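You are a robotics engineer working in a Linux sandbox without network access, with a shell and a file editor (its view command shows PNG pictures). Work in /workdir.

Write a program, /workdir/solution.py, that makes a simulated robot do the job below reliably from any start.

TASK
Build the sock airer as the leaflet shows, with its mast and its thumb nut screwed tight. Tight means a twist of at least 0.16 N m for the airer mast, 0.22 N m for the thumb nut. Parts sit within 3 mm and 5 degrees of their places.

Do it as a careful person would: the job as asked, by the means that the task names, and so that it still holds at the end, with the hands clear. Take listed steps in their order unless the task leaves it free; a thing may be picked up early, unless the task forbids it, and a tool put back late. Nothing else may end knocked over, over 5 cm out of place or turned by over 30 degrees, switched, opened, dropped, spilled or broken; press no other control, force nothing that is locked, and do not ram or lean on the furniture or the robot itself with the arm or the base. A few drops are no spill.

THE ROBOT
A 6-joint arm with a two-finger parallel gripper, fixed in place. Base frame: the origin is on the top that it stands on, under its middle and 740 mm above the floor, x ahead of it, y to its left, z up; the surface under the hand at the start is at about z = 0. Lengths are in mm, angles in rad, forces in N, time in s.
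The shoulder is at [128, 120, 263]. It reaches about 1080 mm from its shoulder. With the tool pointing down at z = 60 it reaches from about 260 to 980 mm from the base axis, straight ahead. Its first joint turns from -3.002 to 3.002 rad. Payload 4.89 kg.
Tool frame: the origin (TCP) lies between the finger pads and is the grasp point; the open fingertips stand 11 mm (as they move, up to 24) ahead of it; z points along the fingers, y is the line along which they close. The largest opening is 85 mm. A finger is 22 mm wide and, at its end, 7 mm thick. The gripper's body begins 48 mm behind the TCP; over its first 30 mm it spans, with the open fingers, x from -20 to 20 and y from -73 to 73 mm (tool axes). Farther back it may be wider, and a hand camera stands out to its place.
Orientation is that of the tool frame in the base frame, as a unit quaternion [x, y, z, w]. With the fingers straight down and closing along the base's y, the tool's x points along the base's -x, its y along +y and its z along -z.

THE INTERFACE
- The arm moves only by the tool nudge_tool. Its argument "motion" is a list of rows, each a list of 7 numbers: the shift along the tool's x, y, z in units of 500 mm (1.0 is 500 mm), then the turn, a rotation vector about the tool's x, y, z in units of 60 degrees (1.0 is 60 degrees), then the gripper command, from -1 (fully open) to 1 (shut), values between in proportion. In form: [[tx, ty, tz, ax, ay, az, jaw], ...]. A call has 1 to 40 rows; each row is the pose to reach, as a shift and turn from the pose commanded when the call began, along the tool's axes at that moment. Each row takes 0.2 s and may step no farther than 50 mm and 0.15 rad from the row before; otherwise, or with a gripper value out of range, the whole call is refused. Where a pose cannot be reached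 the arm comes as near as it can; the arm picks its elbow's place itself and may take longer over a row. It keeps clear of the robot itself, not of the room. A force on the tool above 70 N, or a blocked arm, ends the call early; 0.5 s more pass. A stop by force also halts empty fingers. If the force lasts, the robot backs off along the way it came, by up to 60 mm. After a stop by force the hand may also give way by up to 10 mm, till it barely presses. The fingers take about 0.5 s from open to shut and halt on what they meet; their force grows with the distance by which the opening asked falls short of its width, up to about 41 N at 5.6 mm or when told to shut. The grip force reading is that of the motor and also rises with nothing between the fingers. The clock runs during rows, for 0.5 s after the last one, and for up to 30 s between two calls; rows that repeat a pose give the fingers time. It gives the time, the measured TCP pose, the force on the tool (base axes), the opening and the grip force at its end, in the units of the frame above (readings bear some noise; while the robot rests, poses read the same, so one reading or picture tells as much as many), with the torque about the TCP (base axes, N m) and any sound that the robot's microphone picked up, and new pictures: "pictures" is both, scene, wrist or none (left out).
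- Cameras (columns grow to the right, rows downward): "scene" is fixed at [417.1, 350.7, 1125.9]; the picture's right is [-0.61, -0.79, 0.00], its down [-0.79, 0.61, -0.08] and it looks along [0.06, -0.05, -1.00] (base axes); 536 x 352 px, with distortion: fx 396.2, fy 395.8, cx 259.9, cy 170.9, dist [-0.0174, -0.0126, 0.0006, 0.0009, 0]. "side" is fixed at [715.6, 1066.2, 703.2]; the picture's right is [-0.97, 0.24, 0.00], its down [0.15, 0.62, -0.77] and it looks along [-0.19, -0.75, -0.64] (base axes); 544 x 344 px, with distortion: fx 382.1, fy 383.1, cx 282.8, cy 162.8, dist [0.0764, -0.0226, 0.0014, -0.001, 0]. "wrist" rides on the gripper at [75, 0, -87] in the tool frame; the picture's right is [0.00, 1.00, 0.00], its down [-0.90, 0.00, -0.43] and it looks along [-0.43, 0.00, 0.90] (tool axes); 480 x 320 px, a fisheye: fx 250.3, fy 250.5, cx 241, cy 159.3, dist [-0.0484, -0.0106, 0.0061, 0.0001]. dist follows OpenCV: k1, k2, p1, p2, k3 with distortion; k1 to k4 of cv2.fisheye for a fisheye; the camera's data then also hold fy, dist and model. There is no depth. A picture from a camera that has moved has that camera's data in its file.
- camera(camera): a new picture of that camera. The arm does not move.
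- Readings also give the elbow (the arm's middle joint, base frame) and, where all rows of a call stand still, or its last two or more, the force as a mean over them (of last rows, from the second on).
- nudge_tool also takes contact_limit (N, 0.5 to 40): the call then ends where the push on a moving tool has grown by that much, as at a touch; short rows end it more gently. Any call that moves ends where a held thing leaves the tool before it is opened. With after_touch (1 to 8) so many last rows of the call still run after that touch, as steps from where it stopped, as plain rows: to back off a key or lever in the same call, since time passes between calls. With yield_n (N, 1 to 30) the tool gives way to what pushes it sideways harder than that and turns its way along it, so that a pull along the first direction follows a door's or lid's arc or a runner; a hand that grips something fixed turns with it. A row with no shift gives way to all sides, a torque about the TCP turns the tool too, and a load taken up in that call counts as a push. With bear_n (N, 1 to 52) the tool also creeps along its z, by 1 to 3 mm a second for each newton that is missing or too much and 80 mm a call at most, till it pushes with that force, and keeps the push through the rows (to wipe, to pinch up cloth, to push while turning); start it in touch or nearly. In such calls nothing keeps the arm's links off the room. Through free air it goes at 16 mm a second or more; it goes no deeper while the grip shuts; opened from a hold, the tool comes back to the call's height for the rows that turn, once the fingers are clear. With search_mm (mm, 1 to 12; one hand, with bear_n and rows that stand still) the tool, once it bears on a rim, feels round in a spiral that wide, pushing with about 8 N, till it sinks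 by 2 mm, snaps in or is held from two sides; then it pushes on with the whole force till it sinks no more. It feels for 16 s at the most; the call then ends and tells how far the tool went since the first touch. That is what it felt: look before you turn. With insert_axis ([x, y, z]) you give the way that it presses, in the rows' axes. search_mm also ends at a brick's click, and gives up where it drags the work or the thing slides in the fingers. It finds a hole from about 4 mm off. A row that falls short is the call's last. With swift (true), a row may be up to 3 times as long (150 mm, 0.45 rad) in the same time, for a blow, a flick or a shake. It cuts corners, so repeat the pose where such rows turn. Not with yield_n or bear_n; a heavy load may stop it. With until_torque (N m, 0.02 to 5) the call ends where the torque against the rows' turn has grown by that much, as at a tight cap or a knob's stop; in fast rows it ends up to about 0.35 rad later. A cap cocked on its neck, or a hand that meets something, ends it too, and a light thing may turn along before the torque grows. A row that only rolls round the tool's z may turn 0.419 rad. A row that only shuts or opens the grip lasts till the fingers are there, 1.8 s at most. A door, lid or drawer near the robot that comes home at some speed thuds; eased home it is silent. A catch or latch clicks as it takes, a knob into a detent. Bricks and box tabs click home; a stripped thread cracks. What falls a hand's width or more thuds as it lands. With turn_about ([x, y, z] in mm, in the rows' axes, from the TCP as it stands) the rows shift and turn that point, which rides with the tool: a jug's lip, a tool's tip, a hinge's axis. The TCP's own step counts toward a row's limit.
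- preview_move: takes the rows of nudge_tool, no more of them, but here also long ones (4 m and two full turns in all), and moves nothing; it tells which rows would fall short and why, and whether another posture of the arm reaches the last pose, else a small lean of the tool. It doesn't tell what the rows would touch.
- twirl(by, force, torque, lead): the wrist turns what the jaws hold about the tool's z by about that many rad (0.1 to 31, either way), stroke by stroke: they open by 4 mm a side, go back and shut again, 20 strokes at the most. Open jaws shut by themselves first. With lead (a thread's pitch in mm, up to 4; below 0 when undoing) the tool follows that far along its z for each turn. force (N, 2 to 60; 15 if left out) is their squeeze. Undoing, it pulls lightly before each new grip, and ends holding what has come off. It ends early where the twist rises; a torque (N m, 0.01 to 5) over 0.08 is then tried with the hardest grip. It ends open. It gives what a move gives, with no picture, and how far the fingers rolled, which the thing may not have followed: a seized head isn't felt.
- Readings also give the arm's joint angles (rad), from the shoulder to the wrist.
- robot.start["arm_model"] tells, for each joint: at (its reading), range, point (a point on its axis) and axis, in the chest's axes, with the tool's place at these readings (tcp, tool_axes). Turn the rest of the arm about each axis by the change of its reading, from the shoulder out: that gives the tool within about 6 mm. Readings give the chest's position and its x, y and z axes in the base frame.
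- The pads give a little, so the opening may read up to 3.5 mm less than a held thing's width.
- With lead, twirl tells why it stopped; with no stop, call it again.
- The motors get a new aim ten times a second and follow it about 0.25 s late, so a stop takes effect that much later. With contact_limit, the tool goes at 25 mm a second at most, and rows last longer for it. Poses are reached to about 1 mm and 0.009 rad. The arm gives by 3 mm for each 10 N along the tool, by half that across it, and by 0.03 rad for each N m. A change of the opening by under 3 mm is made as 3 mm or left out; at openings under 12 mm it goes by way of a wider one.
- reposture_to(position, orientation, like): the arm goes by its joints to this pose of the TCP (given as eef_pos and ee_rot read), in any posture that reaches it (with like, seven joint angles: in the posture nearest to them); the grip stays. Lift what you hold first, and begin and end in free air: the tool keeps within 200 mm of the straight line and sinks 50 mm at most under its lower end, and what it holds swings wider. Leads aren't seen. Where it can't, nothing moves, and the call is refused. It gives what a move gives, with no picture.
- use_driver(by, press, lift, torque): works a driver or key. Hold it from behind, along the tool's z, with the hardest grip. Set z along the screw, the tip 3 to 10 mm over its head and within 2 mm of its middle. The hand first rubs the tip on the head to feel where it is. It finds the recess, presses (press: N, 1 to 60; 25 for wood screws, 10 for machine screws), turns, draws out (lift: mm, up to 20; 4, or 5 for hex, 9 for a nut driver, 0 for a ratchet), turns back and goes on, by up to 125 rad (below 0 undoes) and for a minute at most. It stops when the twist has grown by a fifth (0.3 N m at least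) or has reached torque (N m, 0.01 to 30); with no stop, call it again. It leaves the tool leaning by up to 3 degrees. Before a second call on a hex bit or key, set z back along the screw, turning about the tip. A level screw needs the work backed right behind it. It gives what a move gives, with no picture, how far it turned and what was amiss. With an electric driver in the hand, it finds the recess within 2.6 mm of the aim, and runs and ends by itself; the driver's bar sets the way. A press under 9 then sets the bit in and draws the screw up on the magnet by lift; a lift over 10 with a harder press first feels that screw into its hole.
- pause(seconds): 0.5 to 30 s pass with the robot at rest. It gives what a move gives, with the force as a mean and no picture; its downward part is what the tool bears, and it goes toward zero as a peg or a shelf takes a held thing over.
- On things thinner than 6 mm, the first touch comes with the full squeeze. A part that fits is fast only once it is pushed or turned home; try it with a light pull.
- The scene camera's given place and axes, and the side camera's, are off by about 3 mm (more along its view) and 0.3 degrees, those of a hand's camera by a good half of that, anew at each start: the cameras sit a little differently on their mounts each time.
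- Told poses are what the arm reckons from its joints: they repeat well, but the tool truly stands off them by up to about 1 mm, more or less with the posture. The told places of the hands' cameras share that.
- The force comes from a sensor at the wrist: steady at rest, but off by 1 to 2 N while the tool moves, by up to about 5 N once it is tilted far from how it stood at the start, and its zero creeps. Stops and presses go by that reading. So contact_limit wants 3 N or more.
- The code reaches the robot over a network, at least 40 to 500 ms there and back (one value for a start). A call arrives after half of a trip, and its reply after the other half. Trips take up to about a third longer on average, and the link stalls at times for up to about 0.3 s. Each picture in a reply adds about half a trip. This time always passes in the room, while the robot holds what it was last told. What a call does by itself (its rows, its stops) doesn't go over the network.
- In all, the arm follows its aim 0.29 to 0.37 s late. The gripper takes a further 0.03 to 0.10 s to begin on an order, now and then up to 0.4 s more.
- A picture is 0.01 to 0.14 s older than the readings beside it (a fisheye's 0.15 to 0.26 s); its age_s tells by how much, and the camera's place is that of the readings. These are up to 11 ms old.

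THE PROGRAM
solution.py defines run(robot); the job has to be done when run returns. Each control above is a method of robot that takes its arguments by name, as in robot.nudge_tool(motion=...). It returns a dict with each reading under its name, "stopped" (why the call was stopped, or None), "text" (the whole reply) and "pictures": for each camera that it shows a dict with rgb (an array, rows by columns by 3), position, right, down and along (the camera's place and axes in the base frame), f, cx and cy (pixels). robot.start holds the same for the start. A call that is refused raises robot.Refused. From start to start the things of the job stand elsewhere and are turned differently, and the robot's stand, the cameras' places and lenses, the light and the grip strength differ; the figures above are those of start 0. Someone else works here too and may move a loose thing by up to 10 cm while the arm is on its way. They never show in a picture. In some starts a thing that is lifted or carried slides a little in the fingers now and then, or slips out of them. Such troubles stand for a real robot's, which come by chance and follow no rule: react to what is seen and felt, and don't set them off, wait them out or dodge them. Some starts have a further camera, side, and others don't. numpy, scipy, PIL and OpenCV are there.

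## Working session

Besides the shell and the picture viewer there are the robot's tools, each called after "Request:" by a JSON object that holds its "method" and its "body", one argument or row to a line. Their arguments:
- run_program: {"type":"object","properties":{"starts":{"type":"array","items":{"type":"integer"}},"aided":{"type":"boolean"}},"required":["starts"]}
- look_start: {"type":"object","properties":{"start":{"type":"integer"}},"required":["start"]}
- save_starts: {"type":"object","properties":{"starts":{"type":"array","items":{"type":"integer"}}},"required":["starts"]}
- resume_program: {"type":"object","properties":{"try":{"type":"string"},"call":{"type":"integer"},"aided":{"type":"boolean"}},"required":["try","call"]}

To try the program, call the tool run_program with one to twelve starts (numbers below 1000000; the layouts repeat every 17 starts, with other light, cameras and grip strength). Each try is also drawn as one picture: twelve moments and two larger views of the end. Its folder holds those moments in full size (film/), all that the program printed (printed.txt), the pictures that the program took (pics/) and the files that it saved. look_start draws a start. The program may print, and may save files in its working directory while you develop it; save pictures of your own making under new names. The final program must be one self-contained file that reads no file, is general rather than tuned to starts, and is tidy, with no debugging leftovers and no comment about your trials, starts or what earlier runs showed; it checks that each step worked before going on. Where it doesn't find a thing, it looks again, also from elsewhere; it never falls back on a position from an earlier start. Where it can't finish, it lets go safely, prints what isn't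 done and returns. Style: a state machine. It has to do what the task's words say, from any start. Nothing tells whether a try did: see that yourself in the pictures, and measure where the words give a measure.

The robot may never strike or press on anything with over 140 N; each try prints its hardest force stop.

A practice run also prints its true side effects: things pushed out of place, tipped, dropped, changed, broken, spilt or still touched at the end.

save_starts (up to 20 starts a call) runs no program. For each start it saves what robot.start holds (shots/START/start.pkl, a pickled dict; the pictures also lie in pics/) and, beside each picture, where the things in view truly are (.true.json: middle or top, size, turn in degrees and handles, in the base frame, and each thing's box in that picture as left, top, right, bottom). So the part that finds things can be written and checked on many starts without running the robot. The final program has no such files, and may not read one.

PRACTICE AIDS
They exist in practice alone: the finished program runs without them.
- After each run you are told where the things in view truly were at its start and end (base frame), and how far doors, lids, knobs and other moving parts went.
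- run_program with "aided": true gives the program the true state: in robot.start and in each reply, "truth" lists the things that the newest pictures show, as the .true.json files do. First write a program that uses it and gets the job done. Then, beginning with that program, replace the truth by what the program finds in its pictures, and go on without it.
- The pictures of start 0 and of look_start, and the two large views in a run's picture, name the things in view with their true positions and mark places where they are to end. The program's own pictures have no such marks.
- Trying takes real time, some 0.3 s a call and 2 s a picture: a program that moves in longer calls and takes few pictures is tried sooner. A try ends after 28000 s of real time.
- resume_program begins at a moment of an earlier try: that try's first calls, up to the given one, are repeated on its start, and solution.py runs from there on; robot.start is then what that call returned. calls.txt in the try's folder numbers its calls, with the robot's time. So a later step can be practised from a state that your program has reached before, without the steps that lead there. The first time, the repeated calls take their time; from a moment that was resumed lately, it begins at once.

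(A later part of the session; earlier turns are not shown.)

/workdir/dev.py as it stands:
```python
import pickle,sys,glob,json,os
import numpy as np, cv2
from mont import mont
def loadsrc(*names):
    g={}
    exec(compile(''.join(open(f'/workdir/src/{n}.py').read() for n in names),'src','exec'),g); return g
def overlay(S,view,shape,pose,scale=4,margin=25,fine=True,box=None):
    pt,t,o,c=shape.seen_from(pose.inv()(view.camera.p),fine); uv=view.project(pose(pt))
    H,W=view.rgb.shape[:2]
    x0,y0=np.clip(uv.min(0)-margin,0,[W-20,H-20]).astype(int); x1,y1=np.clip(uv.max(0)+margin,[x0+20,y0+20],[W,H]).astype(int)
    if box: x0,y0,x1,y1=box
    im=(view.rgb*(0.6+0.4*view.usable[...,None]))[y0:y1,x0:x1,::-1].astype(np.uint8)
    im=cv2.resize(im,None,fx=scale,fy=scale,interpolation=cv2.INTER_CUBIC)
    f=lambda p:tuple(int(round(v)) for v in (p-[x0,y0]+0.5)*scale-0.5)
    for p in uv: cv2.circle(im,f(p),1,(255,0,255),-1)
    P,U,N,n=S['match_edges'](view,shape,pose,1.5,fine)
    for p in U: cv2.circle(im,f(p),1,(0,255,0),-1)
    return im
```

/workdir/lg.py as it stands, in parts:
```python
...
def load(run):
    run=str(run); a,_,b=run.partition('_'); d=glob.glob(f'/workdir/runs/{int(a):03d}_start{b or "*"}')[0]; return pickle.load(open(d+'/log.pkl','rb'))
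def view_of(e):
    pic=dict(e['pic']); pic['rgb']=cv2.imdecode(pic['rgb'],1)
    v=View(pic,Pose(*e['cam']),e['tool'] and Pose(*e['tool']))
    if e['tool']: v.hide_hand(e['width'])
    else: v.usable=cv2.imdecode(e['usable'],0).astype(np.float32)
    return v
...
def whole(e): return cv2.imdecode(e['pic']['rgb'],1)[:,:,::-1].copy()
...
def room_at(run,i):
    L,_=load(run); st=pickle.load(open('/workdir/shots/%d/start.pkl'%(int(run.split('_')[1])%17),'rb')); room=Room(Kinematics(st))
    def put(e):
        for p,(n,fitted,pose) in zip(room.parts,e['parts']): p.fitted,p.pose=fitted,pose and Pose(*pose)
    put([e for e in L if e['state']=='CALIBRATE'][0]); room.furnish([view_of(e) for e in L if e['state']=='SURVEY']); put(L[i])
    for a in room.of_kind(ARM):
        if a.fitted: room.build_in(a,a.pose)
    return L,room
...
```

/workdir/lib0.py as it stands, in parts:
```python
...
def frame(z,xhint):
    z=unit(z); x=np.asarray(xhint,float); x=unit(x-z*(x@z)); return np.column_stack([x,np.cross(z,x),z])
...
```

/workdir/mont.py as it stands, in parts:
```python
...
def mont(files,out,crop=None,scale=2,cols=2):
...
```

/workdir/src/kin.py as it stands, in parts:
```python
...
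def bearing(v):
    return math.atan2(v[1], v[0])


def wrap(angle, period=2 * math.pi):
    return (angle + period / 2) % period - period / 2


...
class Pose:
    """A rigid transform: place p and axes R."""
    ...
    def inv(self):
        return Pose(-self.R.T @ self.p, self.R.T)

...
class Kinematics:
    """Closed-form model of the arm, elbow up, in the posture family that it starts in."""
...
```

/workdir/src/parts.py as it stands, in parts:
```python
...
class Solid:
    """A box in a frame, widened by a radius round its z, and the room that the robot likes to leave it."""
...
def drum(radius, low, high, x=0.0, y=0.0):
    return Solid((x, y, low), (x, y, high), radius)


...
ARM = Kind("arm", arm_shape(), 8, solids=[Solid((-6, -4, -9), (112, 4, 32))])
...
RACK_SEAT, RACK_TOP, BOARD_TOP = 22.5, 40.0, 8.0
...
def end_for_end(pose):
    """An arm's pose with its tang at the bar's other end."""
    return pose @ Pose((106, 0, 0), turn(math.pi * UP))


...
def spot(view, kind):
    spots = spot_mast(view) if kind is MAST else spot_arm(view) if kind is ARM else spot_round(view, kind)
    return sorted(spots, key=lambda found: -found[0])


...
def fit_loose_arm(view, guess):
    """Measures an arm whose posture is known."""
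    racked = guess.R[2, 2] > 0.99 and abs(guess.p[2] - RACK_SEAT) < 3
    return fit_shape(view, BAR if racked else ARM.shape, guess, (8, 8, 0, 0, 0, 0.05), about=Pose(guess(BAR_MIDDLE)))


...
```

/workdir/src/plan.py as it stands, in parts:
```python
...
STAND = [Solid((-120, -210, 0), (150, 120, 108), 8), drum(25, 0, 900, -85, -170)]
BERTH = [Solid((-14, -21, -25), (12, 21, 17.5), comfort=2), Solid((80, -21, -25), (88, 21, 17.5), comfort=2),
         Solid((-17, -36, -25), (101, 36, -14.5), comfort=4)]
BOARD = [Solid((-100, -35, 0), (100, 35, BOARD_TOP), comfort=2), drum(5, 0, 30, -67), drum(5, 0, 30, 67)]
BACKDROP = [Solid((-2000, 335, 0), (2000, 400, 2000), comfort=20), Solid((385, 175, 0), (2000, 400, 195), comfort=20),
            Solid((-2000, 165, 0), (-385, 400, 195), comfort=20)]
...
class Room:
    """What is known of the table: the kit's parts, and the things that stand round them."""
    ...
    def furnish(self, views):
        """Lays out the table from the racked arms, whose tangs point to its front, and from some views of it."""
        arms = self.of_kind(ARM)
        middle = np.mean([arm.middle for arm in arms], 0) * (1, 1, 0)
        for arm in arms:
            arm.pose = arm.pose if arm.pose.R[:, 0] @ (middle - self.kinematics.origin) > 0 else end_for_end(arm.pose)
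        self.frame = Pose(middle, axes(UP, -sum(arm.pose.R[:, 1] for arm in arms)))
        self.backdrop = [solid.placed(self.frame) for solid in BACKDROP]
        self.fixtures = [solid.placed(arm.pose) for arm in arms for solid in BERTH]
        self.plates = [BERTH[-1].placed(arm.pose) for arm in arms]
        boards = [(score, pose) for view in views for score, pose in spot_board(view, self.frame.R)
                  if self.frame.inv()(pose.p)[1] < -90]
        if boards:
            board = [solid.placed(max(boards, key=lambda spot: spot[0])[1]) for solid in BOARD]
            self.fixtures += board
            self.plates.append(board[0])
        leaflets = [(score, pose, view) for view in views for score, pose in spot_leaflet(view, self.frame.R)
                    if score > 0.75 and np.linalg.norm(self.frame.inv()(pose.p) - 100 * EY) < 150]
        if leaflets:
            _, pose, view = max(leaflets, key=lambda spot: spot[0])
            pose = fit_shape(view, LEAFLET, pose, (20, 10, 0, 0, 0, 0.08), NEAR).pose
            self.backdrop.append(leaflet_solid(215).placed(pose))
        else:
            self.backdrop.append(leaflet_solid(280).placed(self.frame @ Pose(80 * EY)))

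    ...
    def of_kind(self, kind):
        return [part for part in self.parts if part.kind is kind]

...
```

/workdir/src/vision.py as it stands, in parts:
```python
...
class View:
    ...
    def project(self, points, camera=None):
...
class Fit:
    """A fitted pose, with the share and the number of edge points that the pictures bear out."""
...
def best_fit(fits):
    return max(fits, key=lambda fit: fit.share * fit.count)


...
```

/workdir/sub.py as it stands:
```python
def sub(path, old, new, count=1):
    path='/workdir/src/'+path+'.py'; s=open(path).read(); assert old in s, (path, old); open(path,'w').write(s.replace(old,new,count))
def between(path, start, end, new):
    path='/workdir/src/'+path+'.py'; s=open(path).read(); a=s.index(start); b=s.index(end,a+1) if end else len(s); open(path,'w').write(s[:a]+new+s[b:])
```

```bash
cd /workdir && python3 - <<'EOF'
from lg import *
L,_=load('40_71')
a=whole(L[43])[70:130,60:200]; b=whole(L[45])[0:90,280:410]; c=whole(L[44])[90:240,270:340]
import cv2
ims=[cv2.resize(x,None,fx=3,fy=3,interpolation=cv2.INTER_CUBIC) for x in (a,b,np.rot90(c).copy())]
mont(ims,'v/a.png',scale=1,cols=3)
EOF
grep -A8 '"airer arm"' shots/0/pics/*wrist*.true.json | head -5; python3 -c "
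import json,glob
for t in json.load(open(glob.glob('/workdir/shots/0/pics/*scene*.true.json')[0])):
    if 'arm' in t['name']: print(t); break"
```

```text
{"time_s": 0.0, "things": [{"name": "airer foot", "centre": [574.0, 160.0, 25.0], "size": [150.0, 150.0, 50.0], "yaw": 113.0, "tilt": 0, "foot_top_z": [0.0, 51.0], "box": [363, 80, 435, 172]}, {"name": "drip dish", "centre": [551.0, 427.0, 11.0], "size": [132.0, 132.0, 22.0], "yaw": 46.0, "tilt": 0, "foot_top_z": [0.0, 22.0], "box": [458, 93, 495, 157]}, {"name": "slotted crown", "centre": [884.0, 554.0, 12.0], "size": [57.0, 58.0, 24.0], "yaw": 68.0, "tilt": 0, "foot_top_z": [0.0, 24.0], "box": [450, 223, 469, 248]}, {"name": "airer arm", "centre": [844.0, 397.0, 34.0], "size": [118.0, 8.0, 41.0], "yaw": -45.0, "tilt": 0, "foot_top_z": [13.0, 54.0], "box": [419, 224, 459, 261]}, {"name": "airer arm", "centre": [814.0, 367.0, 34.0], "size": [118.0, 8.0, 41.0], "yaw": -45.0, "tilt": 0, "foot_top_z": [13.0, 54.0], "box": [417, 217, 458, 255]}, {"name": "airer arm", "centre": [784.0, 337.0, 34.0], "size": [118.0, 8.0, 41.0], "yaw": -45.0, "tilt": 0, "foot_top_z": [13.0, 54.0], "box": [414, 208, 457, 248]}, {"name": "airer arm", "centre": [476.0, 29.0, 34.0], "size": [118.0, 8.0, 41.0], "yaw": -45.0, "tilt": 0, "foot_top_z": [13.0, 54.0], "box": [314, 26, 397, 104]}, {"name": "airer arm", "centre": [446.0, -1.0, 34.0], "size": [118.0, 8.0, 41.0], "yaw": -45.0, "tilt": 0, "foot_top_z": [13.0, 54.0], "box": [294, 1, 381, 81]}, {"name": "airer arm", "centre": [416.0, -30.0, 34.0], "size": [118.0, 8.0, 41.0], "yaw": -45.0, "tilt": 0, "foot_top_z": [13.0, 54.0], "box": [273, -22, 362, 55]}, {"name": "locking disc", "centre": [310.0, 128.0, 12.0], "size": [54.0, 54.0, 8.0], "yaw": -159.0, "tilt": 0, "foot_top_z": [8.0, 16.0],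 "box": [374, -45, 421, 1]}, {"name": "airer mast", "centre": [363.0, 299.0, 15.0], "size": [40.0, 40.0, 194.0], "yaw": -7.0, "tilt": 93, "foot_top_z": [-10.0, 40.0], "box": [409, -44, 501, 98]}, {"name": "thumb nut", "centre": [238.0, -44.0, 13.0], "size": [34.0, 34.0, 25.0], "yaw": 174.0, "tilt": 0, "foot_top_z": [0.0, 25.0], "box": [276, -96, 310, -71]}, {"name": "wool rinse flask cap", "centre": [476.0, -295.0, 177.0], "size": [40.0, 36.0, 26.0], "yaw": -133.0, "tilt": 0, "foot_top_z": [164.0, 190.0], "box": [20, 62, 68, 116]}, {"name": "wool rinse flask", "centre": [476.0, -295.0, 93.0], "size": [86.0, 60.0, 185.0], "yaw": -133.0, "tilt": 0, "foot_top_z": [0.0, 185.0], "box": [32, 28, 149, 120]}, {"name": "sock airer leaflet", "centre": [782.0, 66.0, 133.0], "size": [420.0, 193.0, 265.0], "yaw": -134.0, "tilt": 0, "foot_top_z": [0.0, 265.0], "box": [221, 120, 433, 389]}, {"name": "washing line carton", "centre": [384.0, -389.0, 40.0], "size": [110.0, 70.0, 80.0], "yaw": -133.0, "tilt": 0, "foot_top_z": [0.0, 80.0], "box": [6, -50, 129, 75]}]}Traceback (most recent call last):
  File "<string>", line 4, in <module>
    if 'arm' in t['name']: print(t); break
                ~^^^^^^^^
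TypeError: string indices must be integers, not 'str'
```

View /workdir/v/a.png

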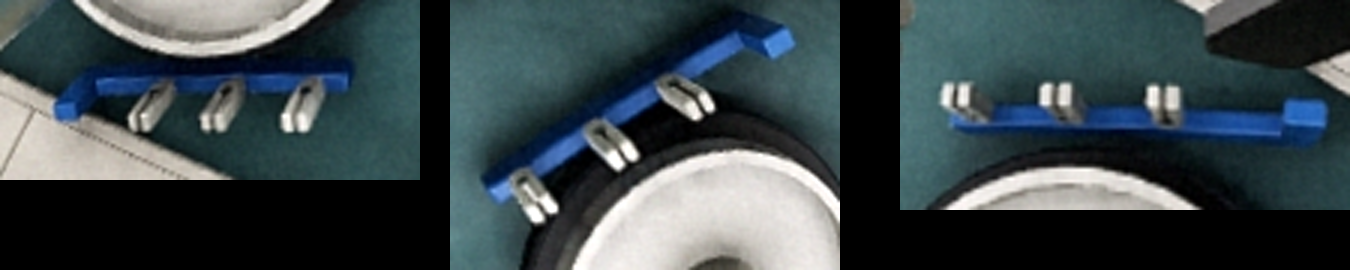

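```bash
cd /workdir && awk '/LOOK mast/{f=1} f{print} /CHECK mast/{exit}' runs/040_start64/log.txt | cut -c1-165 | grep -v "^    view" | grep -v "RECOVER" | head -90
```

```text
LOOK mast call 40 t 96
      fit mast 0.71 161 moved [ -1.81 -10.69   9.74] [3.  2.8 1. ] at [ 282.3 -819.1   29.7]
      fit mast 0.53 124 moved [ 3.02 -1.49 -0.16] [0.4 0.4 0. ] at [ 285.3 -820.6   19.8]
      fit mast 0.42 102 moved [ 2.46 -0.72  0.  ] [ 0.2  0.2 -0.9] at [ 284.8 -819.8   20. ]
      fit mast 0.66 151 moved [ 0.71 -0.49 -0.08] [0.5 0.5 0. ] at [ 283.  -819.6   27.9]
GRASP mast call 42 t 102
      fit mast 0.80 196 moved [-0.58  0.18  1.49] [0.2 0.2 0.1] at [ 282.4 -819.4   29.4]
      fit mast 0.63 158 moved [-0.23  0.24  0.04] [0.2 0.2 0. ] at [ 282.2 -819.2   20. ]
      fit mast 0.51 129 moved [-0.78  0.88  0.  ] [ 0.6  0.6 -0. ] at [ 281.7 -818.5   20. ]
      fit mast 0.78 194 moved [ 0.13 -0.11  0.02] [0.4 0.4 0. ] at [ 282.6 -819.5   28. ]
  TROUBLE Trouble('the fingers did not get round it')
    #44 nudge_tool [334.0, -871.5, 57.8] F [0.3, 0.2, 1.7] w 36.3 | stopped in row 12: the force on the tool changed by as much as was asked; t 
    grip [16.74  0.   72.05] [-0.98  0.    0.17] open 36 cost 1.6 w 36.3 aside True rough False
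LOOK mast call 47 t 108
      fit mast 0.67 162 moved [-0.12  0.12  0.57] [0.2 0.2 0. ] at [ 282.4 -819.4   28.6]
      fit mast 0.56 139 moved [ 2.4   0.38 -0.07] [ 0.7  0.7 -0.6] at [ 284.8 -819.    19.9]
      fit mast 0.44 113 moved [ 1.37  0.88 -0.  ] [ 0.3  0.3 -1.4] at [ 283.8 -818.5   20. ]
      fit mast 0.65 159 moved [ 0.15 -0.02 -0.02] [ 0.5  0.5 -0. ] at [ 282.6 -819.4   28. ]
GRASP mast call 49 t 110
      fit mast 0.72 156 moved [-0.2   0.05  0.71] [0.  0.  0.1] at [ 282.4 -819.4   28.7]
      fit mast 0.57 131 moved [ 2.59  1.11 -0.05] [ 0.2  0.3 -1. ] at [ 285.  -818.3   20. ]
      fit mast 0.35 82 moved [ 0.84  0.96 -0.  ] [ 0.3  0.3 -0.9] at [ 283.2 -818.4   20. ]
      fit mast 0.73 158 moved [ 0.18 -0.06  0.01] [ 0.4  0.4 -0. ] at [ 282.6 -819.4   28. ]
  TROUBLE Trouble('the fingers did not get round it')
    #53 nudge_tool [327.9, -873.2, 36.9] F [-2.2, -1.6, -1.7] w 35.9 | stopped in row 2: the force on the tool changed by as much as was asked; th 
    grip [15.43  4.13 69.19] [-0.91 -0.24  0.34] open 36 cost 3.0 w 35.7 aside True rough False
LOOK mast call 56 t 117
      fit mast 0.70 193 moved [ 0.36 -1.1   1.06] [1.1 1.  0.5] at [ 282.9 -820.5   29.1]
      fit mast 0.62 178 moved [-4.51  4.26  0.3 ] [0.2 0.2 0.1] at [ 278.4 -816.3   20.3]
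      fit mast 0.59 158 moved [-4.15  3.96 -0.  ] [ 0.2  0.2 -0. ] at [ 278.8 -816.6   20. ]
      fit mast 0.69 180 moved [-0.28  0.3   0.05] [ 0.1  0.1 -0. ] at [ 282.7 -820.2   28.1]
GRASP mast call 59 t 123
      fit mast 0.56 108 moved [ 5.37 -4.99 11.27] [ 4.3  4.4 -0.4] at [ 283.8 -821.3   31.6]
      fit mast 0.48 100 moved [-1.38  1.1   0.1 ] [0.  0.  0.1] at [ 282.4 -820.2   20.1]
      fit mast 0.44 89 moved [-2.06  2.35 -0.01] [ 0.2  0.2 -0.1] at [ 281.7 -818.9   20. ]
      fit mast 0.54 103 moved [-1.44  1.38  0.22] [-0. -0. -0.] at [ 282.4 -819.9   28.2]
      fit mast 0.52 102 moved [ 6.66 -6.3   8.56] [3.2 3.  1.3] at [ 282.5 -819.9   28.6]
      fit mast 0.49 103 moved [-0.05 -0.26  0.  ] [-0.  -0.   0.1] at [ 282.4 -820.1   20. ]
      fit mast 0.46 92 moved [-0.79  0.96 -0.  ] [ 0.2  0.2 -0.1] at [ 281.7 -818.9   20. ]
      fit mast 0.54 104 moved [-0.16 -0.    0.03] [-0.1 -0.1  0. ] at [ 282.3 -819.9   28. ]
  TROUBLE Trouble('it has moved')
    grip [15.97  0.   56.19] [-0.94  0.    0.34] open 36 cost 4.4 w 35.9 aside True rough False
LOOK mast call 64 t 130
      fit mast 0.72 183 moved [ 0.51 -0.41  9.17] [2.9 2.9 0.1] at [ 282.9 -820.5   29.2]
      fit mast 0.60 153 moved [-3.38  3.34  0.25] [0.1 0.1 0.1] at [ 279.5 -817.2   20.3]
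      fit mast 0.57 144 moved [-3.04  3.38  0.01] [ 0.3  0.3 -0.2] at [ 279.9 -817.2   20. ]
      fit mast 0.71 180 moved [-0.33  0.32  0.07] [-0.1 -0.1 -0. ] at [ 282.6 -820.2   28.1]
GRASP mast call 66 t 132
      fit mast 0.78 196 moved [0.13 0.06 1.  ] [ 2.1  2.2 -0.1] at [ 282.7 -820.1   29.1]
      fit mast 0.57 140 moved [-1.45  1.6   0.16] [ 0.2  0.2 -0.1] at [ 281.3 -818.5   20.2]
      fit mast 0.54 129 moved [-0.26  0.61  0.05] [ 0.1  0.2 -0.3] at [ 282.5 -819.5   20. ]
      fit mast 0.70 187 moved [-0.84  0.75  0.07] [ 0.4  0.5 -0. ] at [ 281.9 -819.4   28.1]
  TROUBLE Trouble('the fingers did not get round it')
    #68 nudge_tool [333.9, -871.1, 57.8] F [-0.5, -0.3, 1.3] w 35.9 | stopped in row 13: the force on the tool changed by as much as was asked; t 
    grip [16.74  0.   72.05] [-0.98  0.    0.17] open 36 cost 3.6 w 35.9 aside True rough False
LOOK mast call 71 t 138
      fit mast 0.81 208 moved [0.64 0.16 2.98] [ 0.6  0.7 -0.4] at [ 282.5 -819.2   31. ]
      fit mast 0.61 162 moved [-0.92 -0.71  0.02] [0.4 0.3 0.8] at [ 281.6 -819.9   20. ]
      fit mast 0.52 140 moved [-1.64  0.11 -0.01] [0.8 0.8 0.8] at [ 280.9 -819.1   20. ]
      fit mast 0.74 194 moved [ 0.09 -0.28 -0.02] [0.5 0.5 0. ] at [ 282.6 -819.5   28. ]
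GRASP mast call 74 t 144
      fit mast 0.81 197 moved [-0.51  0.24  1.49] [0.2 0.2 0.2] at [ 282.1 -819.3   29.5]
      fit mast 0.70 178 moved [-0.47  0.02  0.03] [0.3 0.3 0.2] at [ 281.6 -819.2   20. ]
      fit mast 0.51 132 moved [-1.03  0.63 -0.01] [0.8 0.8 0.1] at [ 281.1 -818.6   20. ]
      fit mast 0.79 195 moved [ 0.12 -0.14  0.01] [ 0.4  0.4 -0. ] at [ 282.2 -819.4   28. ]
  TROUBLE Trouble('the fingers did not get round it')
    #76 nudge_tool [333.7, -870.8, 57.6] F [0.0, -0.2, 1.2] w 35.9 | stopped in row 12: the force on the tool changed by as much as was asked; t 
    grip [16.74  0.   72.05] [-0.98  0.    0.17] open 36 cost 1.6 w 35.9 aside True rough False
LOOK mast call 79 t 151
      fit mast 0.64 175 moved [ 0.63 -1.26  0.75] [0.2 0.1 0.5] at [ 282.9 -820.7   28.8]
      fit mast 0.58 159 moved [-1.17  4.64  0.21] [ 0.   0.1 -1.1] at [ 281.7 -816.    20.2]
      fit mast 0.52 141 moved [-1.03  4.51 -0.  ] [ 0.4  0.4 -1.7] at [ 281.8 -816.2   20. ]
      fit mast 0.63 172 moved [-0.05  0.35  0.03] [ 0.2  0.2 -0.1] at [ 282.8 -820.3   28. ]
GRASP mast call 82 t 157
      fit mast 0.62 127 moved [ 4.21 -7.82 12.9 ] [7.  6.7 2.4] at [ 285.9 -823.8   33.1]
      fit mast 0.56 116 moved [-1.    4.54  0.18] [ 0.2  0.3 -1.9] at [ 284.9 -819.3   20.2]
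      fit mast 0.47 95 moved [-0.82  4.41 -0.02] [ 0.3  0.4 -2.5] at [ 285.1 -819.4   20. ]
      fit mast 0.60 116 moved [-1.61  3.32  0.34] [ 0.6  0.8 -1.5] at [ 284.3 -820.5   28.3]
  TROUBLE Trouble('it has moved')
    grip [15.43  4.13 56.19] [-0.91 -0.24  0.34] open 36 cost 5.4 w 35.9 aside True rough False
LOOK mast call 87 t 163
      fit mast 0.61 167 moved [-2.18 -1.16  8.43] [2.7 2.7 0.7] at [ 282.7 -820.5   28.6]
      fit mast 0.57 158 moved [-0.72  3.93  0.16] [ 0.3  0.4 -0.9] at [ 282.  -816.5   20.2]
      fit mast 0.52 134 moved [-0.09  3.38  0.02] [ 0.1  0.1 -1.8] at [ 282.6 -817.1   20. ]
      fit mast 0.58 159 moved [-0.07  0.25  0.02] [ 0.2  0.2 -0.2] at [ 282.7 -820.2   28. ]
GRASP mast call 89 t 166
      fit mast 0.54 113 moved [ 6.18 -6.5   6.85] [6.  5.8 1.5] at [ 288.2 -823.    27. ]
      fit mast 0.37 77 moved [-1.84  5.38  0.24] [ 0.3  0.5 -2.8] at [ 286.4 -817.7   20.2]
      fit mast 0.28 56 moved [-3.43  5.83 -0.  ] [ 0.   0.  -2.1] at [ 284.8 -817.2   20. ]
      fit mast 0.54 104 moved [-5.08  3.14  0.61] [ 0.3  0.5 -1.4] at [ 283.1 -819.9   28.6]
```

```bash
cd /workdir && python3 - <<'EOF'
from lg import *
L,_=load('40_64')
idx=[i for i,e in enumerate(L) if e['part']=='mast']
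print(idx)
mont([whole(L[j]) for j in idx[:4]],'v/a.png',scale=1,cols=2)
EOF
for r in runs/*_start{13,30,47,64}; do echo $r; grep -m3 -E "fit mast" $r/log.txt | cut -c1-110;  grep -m2 -E "open 36|open 28" $r/log.txt | cut -c1-110; done 2>/dev/null
```

```text
[15, 16, 17, 18, 19, 20, 21, 22, 23, 24, 25, 26, 27, 28, 29, 30, 31, 32, 33, 34, 35]
runs/025_start13
runs/026_start13
      fit mast 0.60 166 moved [-2.38 -9.22  7.23] [2.2 2.  1.8] at [ 280.8 -820.5   27.2]
      fit mast 0.58 102 moved [-0.27  2.    3.8 ] [ 0.8  0.9 -0.5] at [ 280.6 -818.5   31. ]
      fit mast 0.65 169 moved [ 0.94 -0.96 -0.75] [-0.1 -0.1  0.1] at [ 281.5 -819.4   30.3]
    grip [ 13.16   0.   100.21] [-0.94  0.    0.34] open 36 cost 2.8 w 36.4 aside True
    grip [ 13.16   0.   100.21] [-0.94  0.    0.34] open 36 cost 2.8 w 18.0 aside True
runs/*_start30
runs/033_start47
      fit mast 0.64 169 moved [-1.69 -8.66  4.32] [1.9 1.8 1.3] at [ 282.7 -820.3   24.3]
      fit mast 0.64 170 moved [ 0.02 -0.37 -0.02] [0.7 0.7 0.1] at [ 282.8 -820.7   20. ]
      fit mast 0.47 123 moved [-0.63 -0.6   0.  ] [0.3 0.3 0.8] at [ 282.1 -820.9   20. ]
    grip [13.79  0.   87.57] [-0.98  0.    0.17] open 28 cost 2.7 w 18.0 aside False
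runs/040_start64
      fit mast 0.71 161 moved [ -1.81 -10.69   9.74] [3.  2.8 1. ] at [ 282.3 -819.1   29.7]
      fit mast 0.53 124 moved [ 3.02 -1.49 -0.16] [0.4 0.4 0. ] at [ 285.3 -820.6   19.8]
      fit mast 0.42 102 moved [ 2.46 -0.72  0.  ] [ 0.2  0.2 -0.9] at [ 284.8 -819.8   20. ]
    grip [16.74  0.   72.05] [-0.98  0.    0.17] open 36 cost 1.6 w 36.3 aside True rough False
    grip [15.43  4.13 69.19] [-0.91 -0.24  0.34] open 36 cost 3.0 w 35.7 aside True rough False
```

View /workdir/v/a.png

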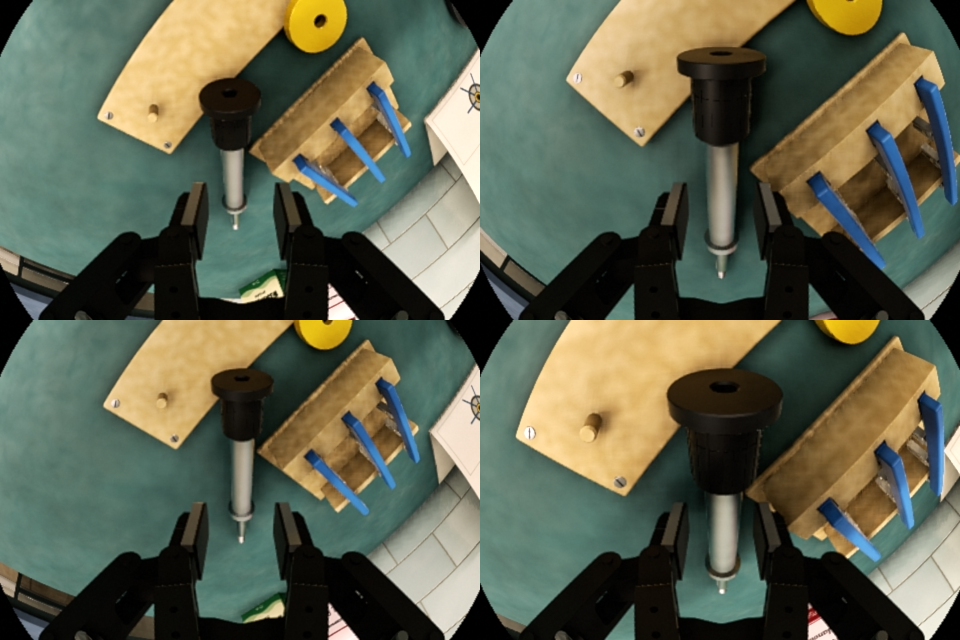

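```bash
cd /workdir && cat > t50.py <<'EOF'
from lg import *
def draw(room,e,scale=2):
    v=view_of(e); im=cv2.resize(whole(e),None,fx=scale,fy=scale,interpolation=cv2.INTER_CUBIC)
    for s in room.fixtures:
        if s.radius: continue
        lo,hi=np.array(s.low,float),np.array(s.high,float)
        c=np.array([(lo[0],lo[1],hi[2]),(hi[0],lo[1],hi[2]),(hi[0],hi[1],hi[2]),(lo[0],hi[1],hi[2])])
        pts=np.vstack([np.linspace(a,b,8) for a,b in zip(c,np.roll(c,-1,0))])
        uv=v.project(s.pose(pts))*scale+(scale-1)/2
        if np.abs(uv).max()<3000: cv2.polylines(im,[uv.round().astype(np.int32)],True,(255,0,0) if hi[2]>0 else (255,255,0),1)
    return im
if __name__=='__main__':
    run=sys.argv[1]; i=int(sys.argv[2]); L,room=room_at(run,i)
    for a in room.of_kind(ARM): print(a.pose((53,0,11)).round(1),round(np.degrees(bearing(a.pose.R[:,0])),1))
    mont([draw(room,L[i])],'v/a.png',scale=1,cols=1)
EOF
python3 t50.py 40_64 15
```

```text
[ 418.2 -741.7   33.5] -1.0
[ 418.2 -783.3   33.5] -1.1
[ 417.6 -309.4   33.5] 1.2
[ 417.7 -268.    33.5] 1.1
[ 417.7 -225.8   33.5] 0.6
[ 422.5 -825.8   33.5] -0.6
```

View /workdir/v/a.png

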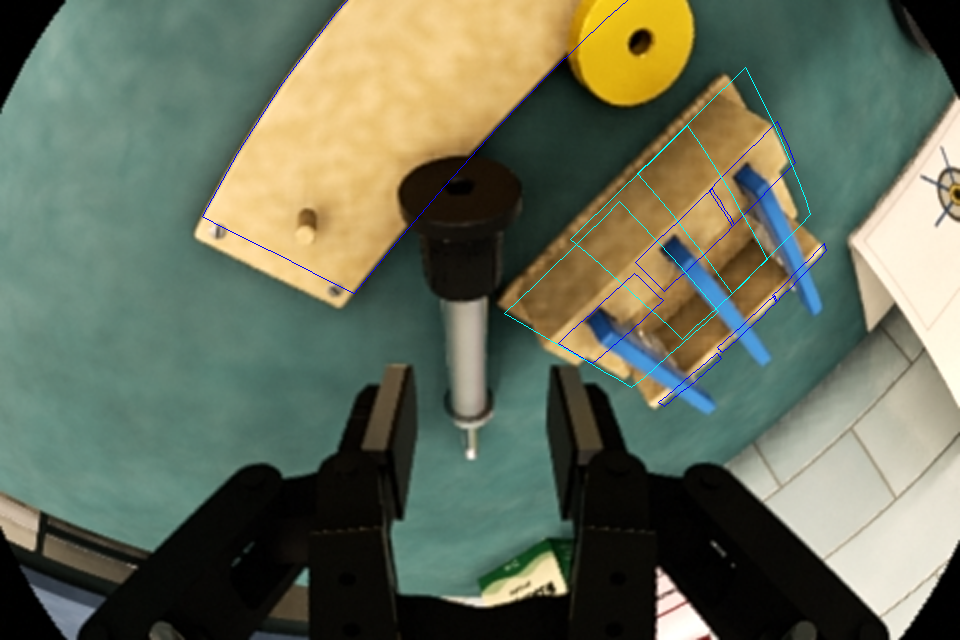

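```bash
cd /workdir && cat > t51.py <<'EOF'
from lg import *
L,room=room_at('40_64',15); v=view_of(L[15])
def back(u,w,z):
    return least_squares(lambda x: v.project(np.array([x[0],x[1],z]))-((u-.5)/2,(w-.5)/2),(380,-800)).x.round(1)
for n,(u,w,z) in dict(blockA=(541,345,40),blockB=(578,364,40),blockB2=(596,384,40),blockC=(778,122,40),blockD=(793,162,40),plateA=(497,301,8),plateB=(722,74,8),supA=(657,408,40),supB=(826,247,40),boardA=(194,236,8),boardB=(341,306,8),peg=(305,228,30)).items(): print(n,back(u,w,z))
print([ (s.pose.p.round(1)) for s in room.fixtures[18:19]])
EOF
python3 t51.py
```

```text
blockA [ 350.3 -849.2]
blockB [ 375.5 -848.6]
blockB2 [ 396.3 -853.2]
blockC [ 353.5 -716.4]
blockD [ 377.8 -717.8]
plateA [ 344.8 -856.3]
plateB [ 343.4 -714.1]
supA [ 454.5 -848.8]
supB [ 451.9 -716.9]
boardA [ 219.2 -893.8]
boardB [ 287.6 -893.1]
peg [ 249.3 -857.7]
[array([ 253.3, -784.6,    0. ])]
```

```bash
cd /workdir && cat > p15.py <<'EOF'
from sub import *
sub('plan','''BERTH = [Solid((-14, -21, -25), (12, 21, 17.5), comfort=2), Solid((80, -21, -25), (88, 21, 17.5), comfort=2),
         Solid((-17, -36, -25), (101, 36, -14.5), comfort=4)]
BOARD = [Solid((-100, -35, 0), (100, 35, BOARD_TOP), comfort=2), drum(5, 0, 30, -67), drum(5, 0, 30, 67)]
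''','''BERTH = [Solid((-14, -25, -25), (13, 25, 17.5), comfort=3), Solid((80, -25, -25), (90, 25, 17.5), comfort=3),
         Solid((-19, -31, -25), (101, 31, -14.5), comfort=4)]
BOARD = [Solid((-105, -35, 0), (105, 35, BOARD_TOP), comfort=2), drum(5, 0, 30, -70), drum(5, 0, 30, 70)]
''')
sub('plan','''> 0 else end_for_end(arm.pose)
''','''> 0 else end_for_end(arm.pose)
            fits = [fit_loose_arm(view, arm.pose) for view in views if view.tool]
            arm.pose = best_fit([Fit(arm.pose, 0.6, 100), *fits]).pose
''')
EOF
python3 p15.py; cat > t52.py <<'EOF'
from lg import *
import json,time
for d in sorted(glob.glob('runs/039*')+glob.glob('runs/040*')):
    n=int(d.split('start')[1]); run=d[5:8]+'_%d'%n
    L,_=load(run); st=pickle.load(open('/workdir/shots/%d/start.pkl'%(n%17),'rb')); room=Room(Kinematics(st))
    T={}
    for f in glob.glob('shots/%d/pics/*.true.json'%(n%17)):
        for t in json.load(open(f))['things']:
            if t['name']=='airer arm': T[tuple(np.round(t['centre'],-1))]=t
    T=list(T.values())
    e=[e for e in L if e['state']=='LOOK'][0]; mount=Pose(*e['tool']).inv()@Pose(*e['cam'])
    for p,(nm,fitted,pose) in zip(room.parts,e['parts']): p.fitted,p.pose=fitted,pose and Pose(*pose)
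    views=[view_of(e) for e in L if e['state']=='SURVEY']
    for v in views:
        if v.tool: v.camera=v.tool@mount
    def err():
        out=[]
        for a in room.of_kind(ARM):
            m=a.pose((53,0,11)); t=min(T,key=lambda t:np.linalg.norm(m-t['centre'])); dd=(m-t['centre'])@a.pose.R
            out.append((abs(dd[0]),abs(dd[1]),abs(np.degrees(wrap(bearing(a.pose.R[:,0])-np.radians(t['yaw']))))))
        return np.max(out,0).round(1)
    e0=err(); t0=time.time(); room.furnish(views); print(run,len(T),e0,err(),'%.1f s'%(time.time()-t0), 'board',room.frame.inv()(room.fixtures[18].pose.p).round() if len(room.fixtures)>18 else None)
EOF
python3 t52.py
```

```text
039_51 6 [ 1.4 10.9  2.1] [2.  3.7 1. ] 1.6 s board [ 274. -154.    0.]
039_52 6 [2.4 3.3 2.2] [2.1 2.9 0.7] 1.4 s board [ 270. -157.    0.]
039_53 6 [1.  1.6 1.5] [1.8 3.7 1.1] 1.6 s board [ 272. -153.    0.]
039_54 6 [9.9 2.3 2.4] [2.2 3.  1.4] 1.6 s board [ 272. -156.    0.]
039_55 6 [3.4 1.3 1.5] [3.  1.2 1.4] 1.7 s board [ 273. -153.    0.]
039_56 6 [2.6 4.2 1. ] [5.1 3.2 0.8] 1.4 s board [ 270. -158.    0.]
039_57 6 [2.7 1.8 1.8] [2.  1.  0.9] 1.4 s board [ 272. -154.    0.]
039_58 6 [4.3 1.6 4.3] [2.5 3.3 0.9] 1.5 s board [ 269. -158.    0.]
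039_59 6 [4.  2.9 2.3] [2.4 6.  1.2] 1.5 s board [ 270. -158.    0.]
039_60 6 [3.9 5.  1.1] [1.6 3.5 0.8] 1.5 s board [ 272. -156.    0.]
039_61 6 [8.9 1.9 2.1] [3.4 2.3 1.9] 1.4 s board [ 269. -155.    0.]
039_63 6 [4.7 3.6 1.9] [1.6 2.8 1.1] 1.5 s board [ 271. -158.    0.]
040_52 6 [2.1 3.3 2.3] [2.1 3.7 0.8] 1.4 s board [ 271. -157.    0.]
040_56 6 [4.5 4.2 1.2] [3.8 3.5 1. ] 1.6 s board [ 271. -157.    0.]
040_62 6 [10.6  6.5  2.3] [1.5 5.3 1. ] 1.6 s board [ 278. -150.    0.]
040_64 6 [6.5 3.  1.2] [2.6 2.8 0.6] 1.6 s board [ 258. -161.    0.]
040_65 6 [8.  7.4 2. ] [1.8 7.8 0.9] 1.5 s board [ 269. -156.    0.]
040_66 6 [8.3 4.5 0.6] [2.7 4.7 0.9] 1.5 s board [ 271. -158.    0.]
040_67 6 [3.8 3.9 0.8] [3.  2.3 0.6] 1.6 s board [ 269. -160.    0.]
040_68 6 [7.2 4.5 1.9] [3.  4.9 0.9] 1.5 s board [ 270. -153.    0.]
040_69 6 [243.3 119.5  98.2] [228.7 152.2  92.2] 1.4 s board [ 338. -107.    0.]
040_70 6 [6.7 2.6 1.6] [0.6 1.6 0.7] 1.2 s board [ 271. -159.    0.]
040_71 6 [4.8 0.8 0.5] [1.5 3.6 0.6] 1.5 s board [ 270. -152.    0.]
040_72 6 [7.6 1.7 1.5] [1.6 1.2 0.9] 1.5 s board [ 271. -157.    0.]
```

```bash
cd /workdir && head -42 runs/040_start69/log.txt | cut -c1-130 | grep -v fit; python3 - <<'EOF'
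from lg import *
L,_=load('40_69')
idx=[i for i,e in enumerate(L) if e['state']=='SURVEY']
for i in idx:
    print(i,[(round(s,2),p((53,0,11)).round()[:2].tolist()) for s,p in spot(view_of(L[i]),ARM)])
mont([cv2.resize(whole(L[j]),(480,320)) for j in idx[:4]],'v/a.png',scale=1,cols=2)
EOF
```

```text
SURVEY foot call 0 t 0
    view 0 scene_view call 2 tcp [ 259.8 -381.   320.4]
    view 1 wrist_view call 5 tcp [ 227.2 -396.7  320.2]
    view 2 wrist_view call 8 tcp [ 227.3 -396.4  320.6]
    view 3 wrist_view call 10 tcp [ 339.3 -663.1  318.5]
    view 4 wrist_view call 13 tcp [ 339.9 -663.4  319.8]
    view 5 scene_view call 14 tcp [ 339.9 -663.4  319.8]
    foot [ 376. -534.    0.]
    dish [ 138. -431.    0.]
    mast [ 104. -589.   20.]
    crown [ 214. -231.    0.]
    arm [ 364. -744.   22.]
    arm [ 366. -786.   22.]
    arm [ 364. -827.   22.]
    arm [ 363. -273.   22.]
    arm [ 363. -314.   22.]
    arm [574.  46.  22.]
    disc [ 236. -806.    8.]
    nut [ 211. -566.    0.]
    fixtures 21 [array([ 328., -115.,    0.]), array([ 0., 80.,  0.])]
CALIBRATE foot call 14 t 41
    view 6 wrist_view call 16 tcp [ 377.  -534.2  130.3]
    view 7 wrist_view call 18 tcp [ 334.9 -580.4  200.1]
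    view 8 wrist_view call 20 tcp [ 363.3 -491.7  120. ]
    view 9 wrist_view call 22 tcp [ 395.3 -537.5   99.9]
    view 10 wrist_view call 24 tcp [ 375.9 -533.7  180.6]
    mount [ 0.87 -0.4  -1.83] [-2.71  2.94  1.39]
CHOOSE foot call 24 t 68
LOOK dish call 24 t 68
    view 11 wrist_view call 26 tcp [ 136.8 -428.3  108.4]
GRASP dish call 26 t 73
    view 12 wrist_view call 29 tcp [ 134.4 -428.6   33. ]
    grip [ 0.   0.  28.3] [ 0.  0. -1.] open 61 cost 0.0 w 41.0 aside False rough False
0 [(np.float64(0.94), [419.0, -787.0]), (np.float64(0.94), [419.0, -305.0]), (np.float64(0.94), [419.0, -222.0]), (np.float64(0.94), [419.0, -263.0]), (np.float64(0.94), [419.0, -744.0]), (np.float64(0.88), [418.0, -829.0])]
1 [(np.float64(0.95), [417.0, -736.0]), (np.float64(0.95), [417.0, -778.0]), (np.float64(0.94), [417.0, -819.0])]
2 [(np.float64(0.97), [419.0, -743.0]), (np.float64(0.96), [419.0, -827.0]), (np.float64(0.96), [419.0, -785.0]), (np.float64(0.9), [417.0, -309.0])]
3 [(np.float64(0.98), [416.0, -272.0]), (np.float64(0.98), [416.0, -313.0]), (np.float64(0.98), [419.0, -787.0]), (np.float64(0.98), [417.0, -745.0]), (np.float64(0.98), [417.0, -828.0]), (np.float64(0.91), [567.0, -6.0])]
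4 [(np.float64(0.94), [417.0, -782.0]), (np.float64(0.94), [417.0, -822.0]), (np.float64(0.94), [417.0, -740.0])]
5 [(np.float64(1.0), [421.0, -263.0]), (np.float64(1.0), [421.0, -305.0]), (np.float64(0.94), [419.0, -222.0]), (np.float64(0.42), [431.0, -829.0]), (np.float64(0.36), [437.0, -787.0])]
```

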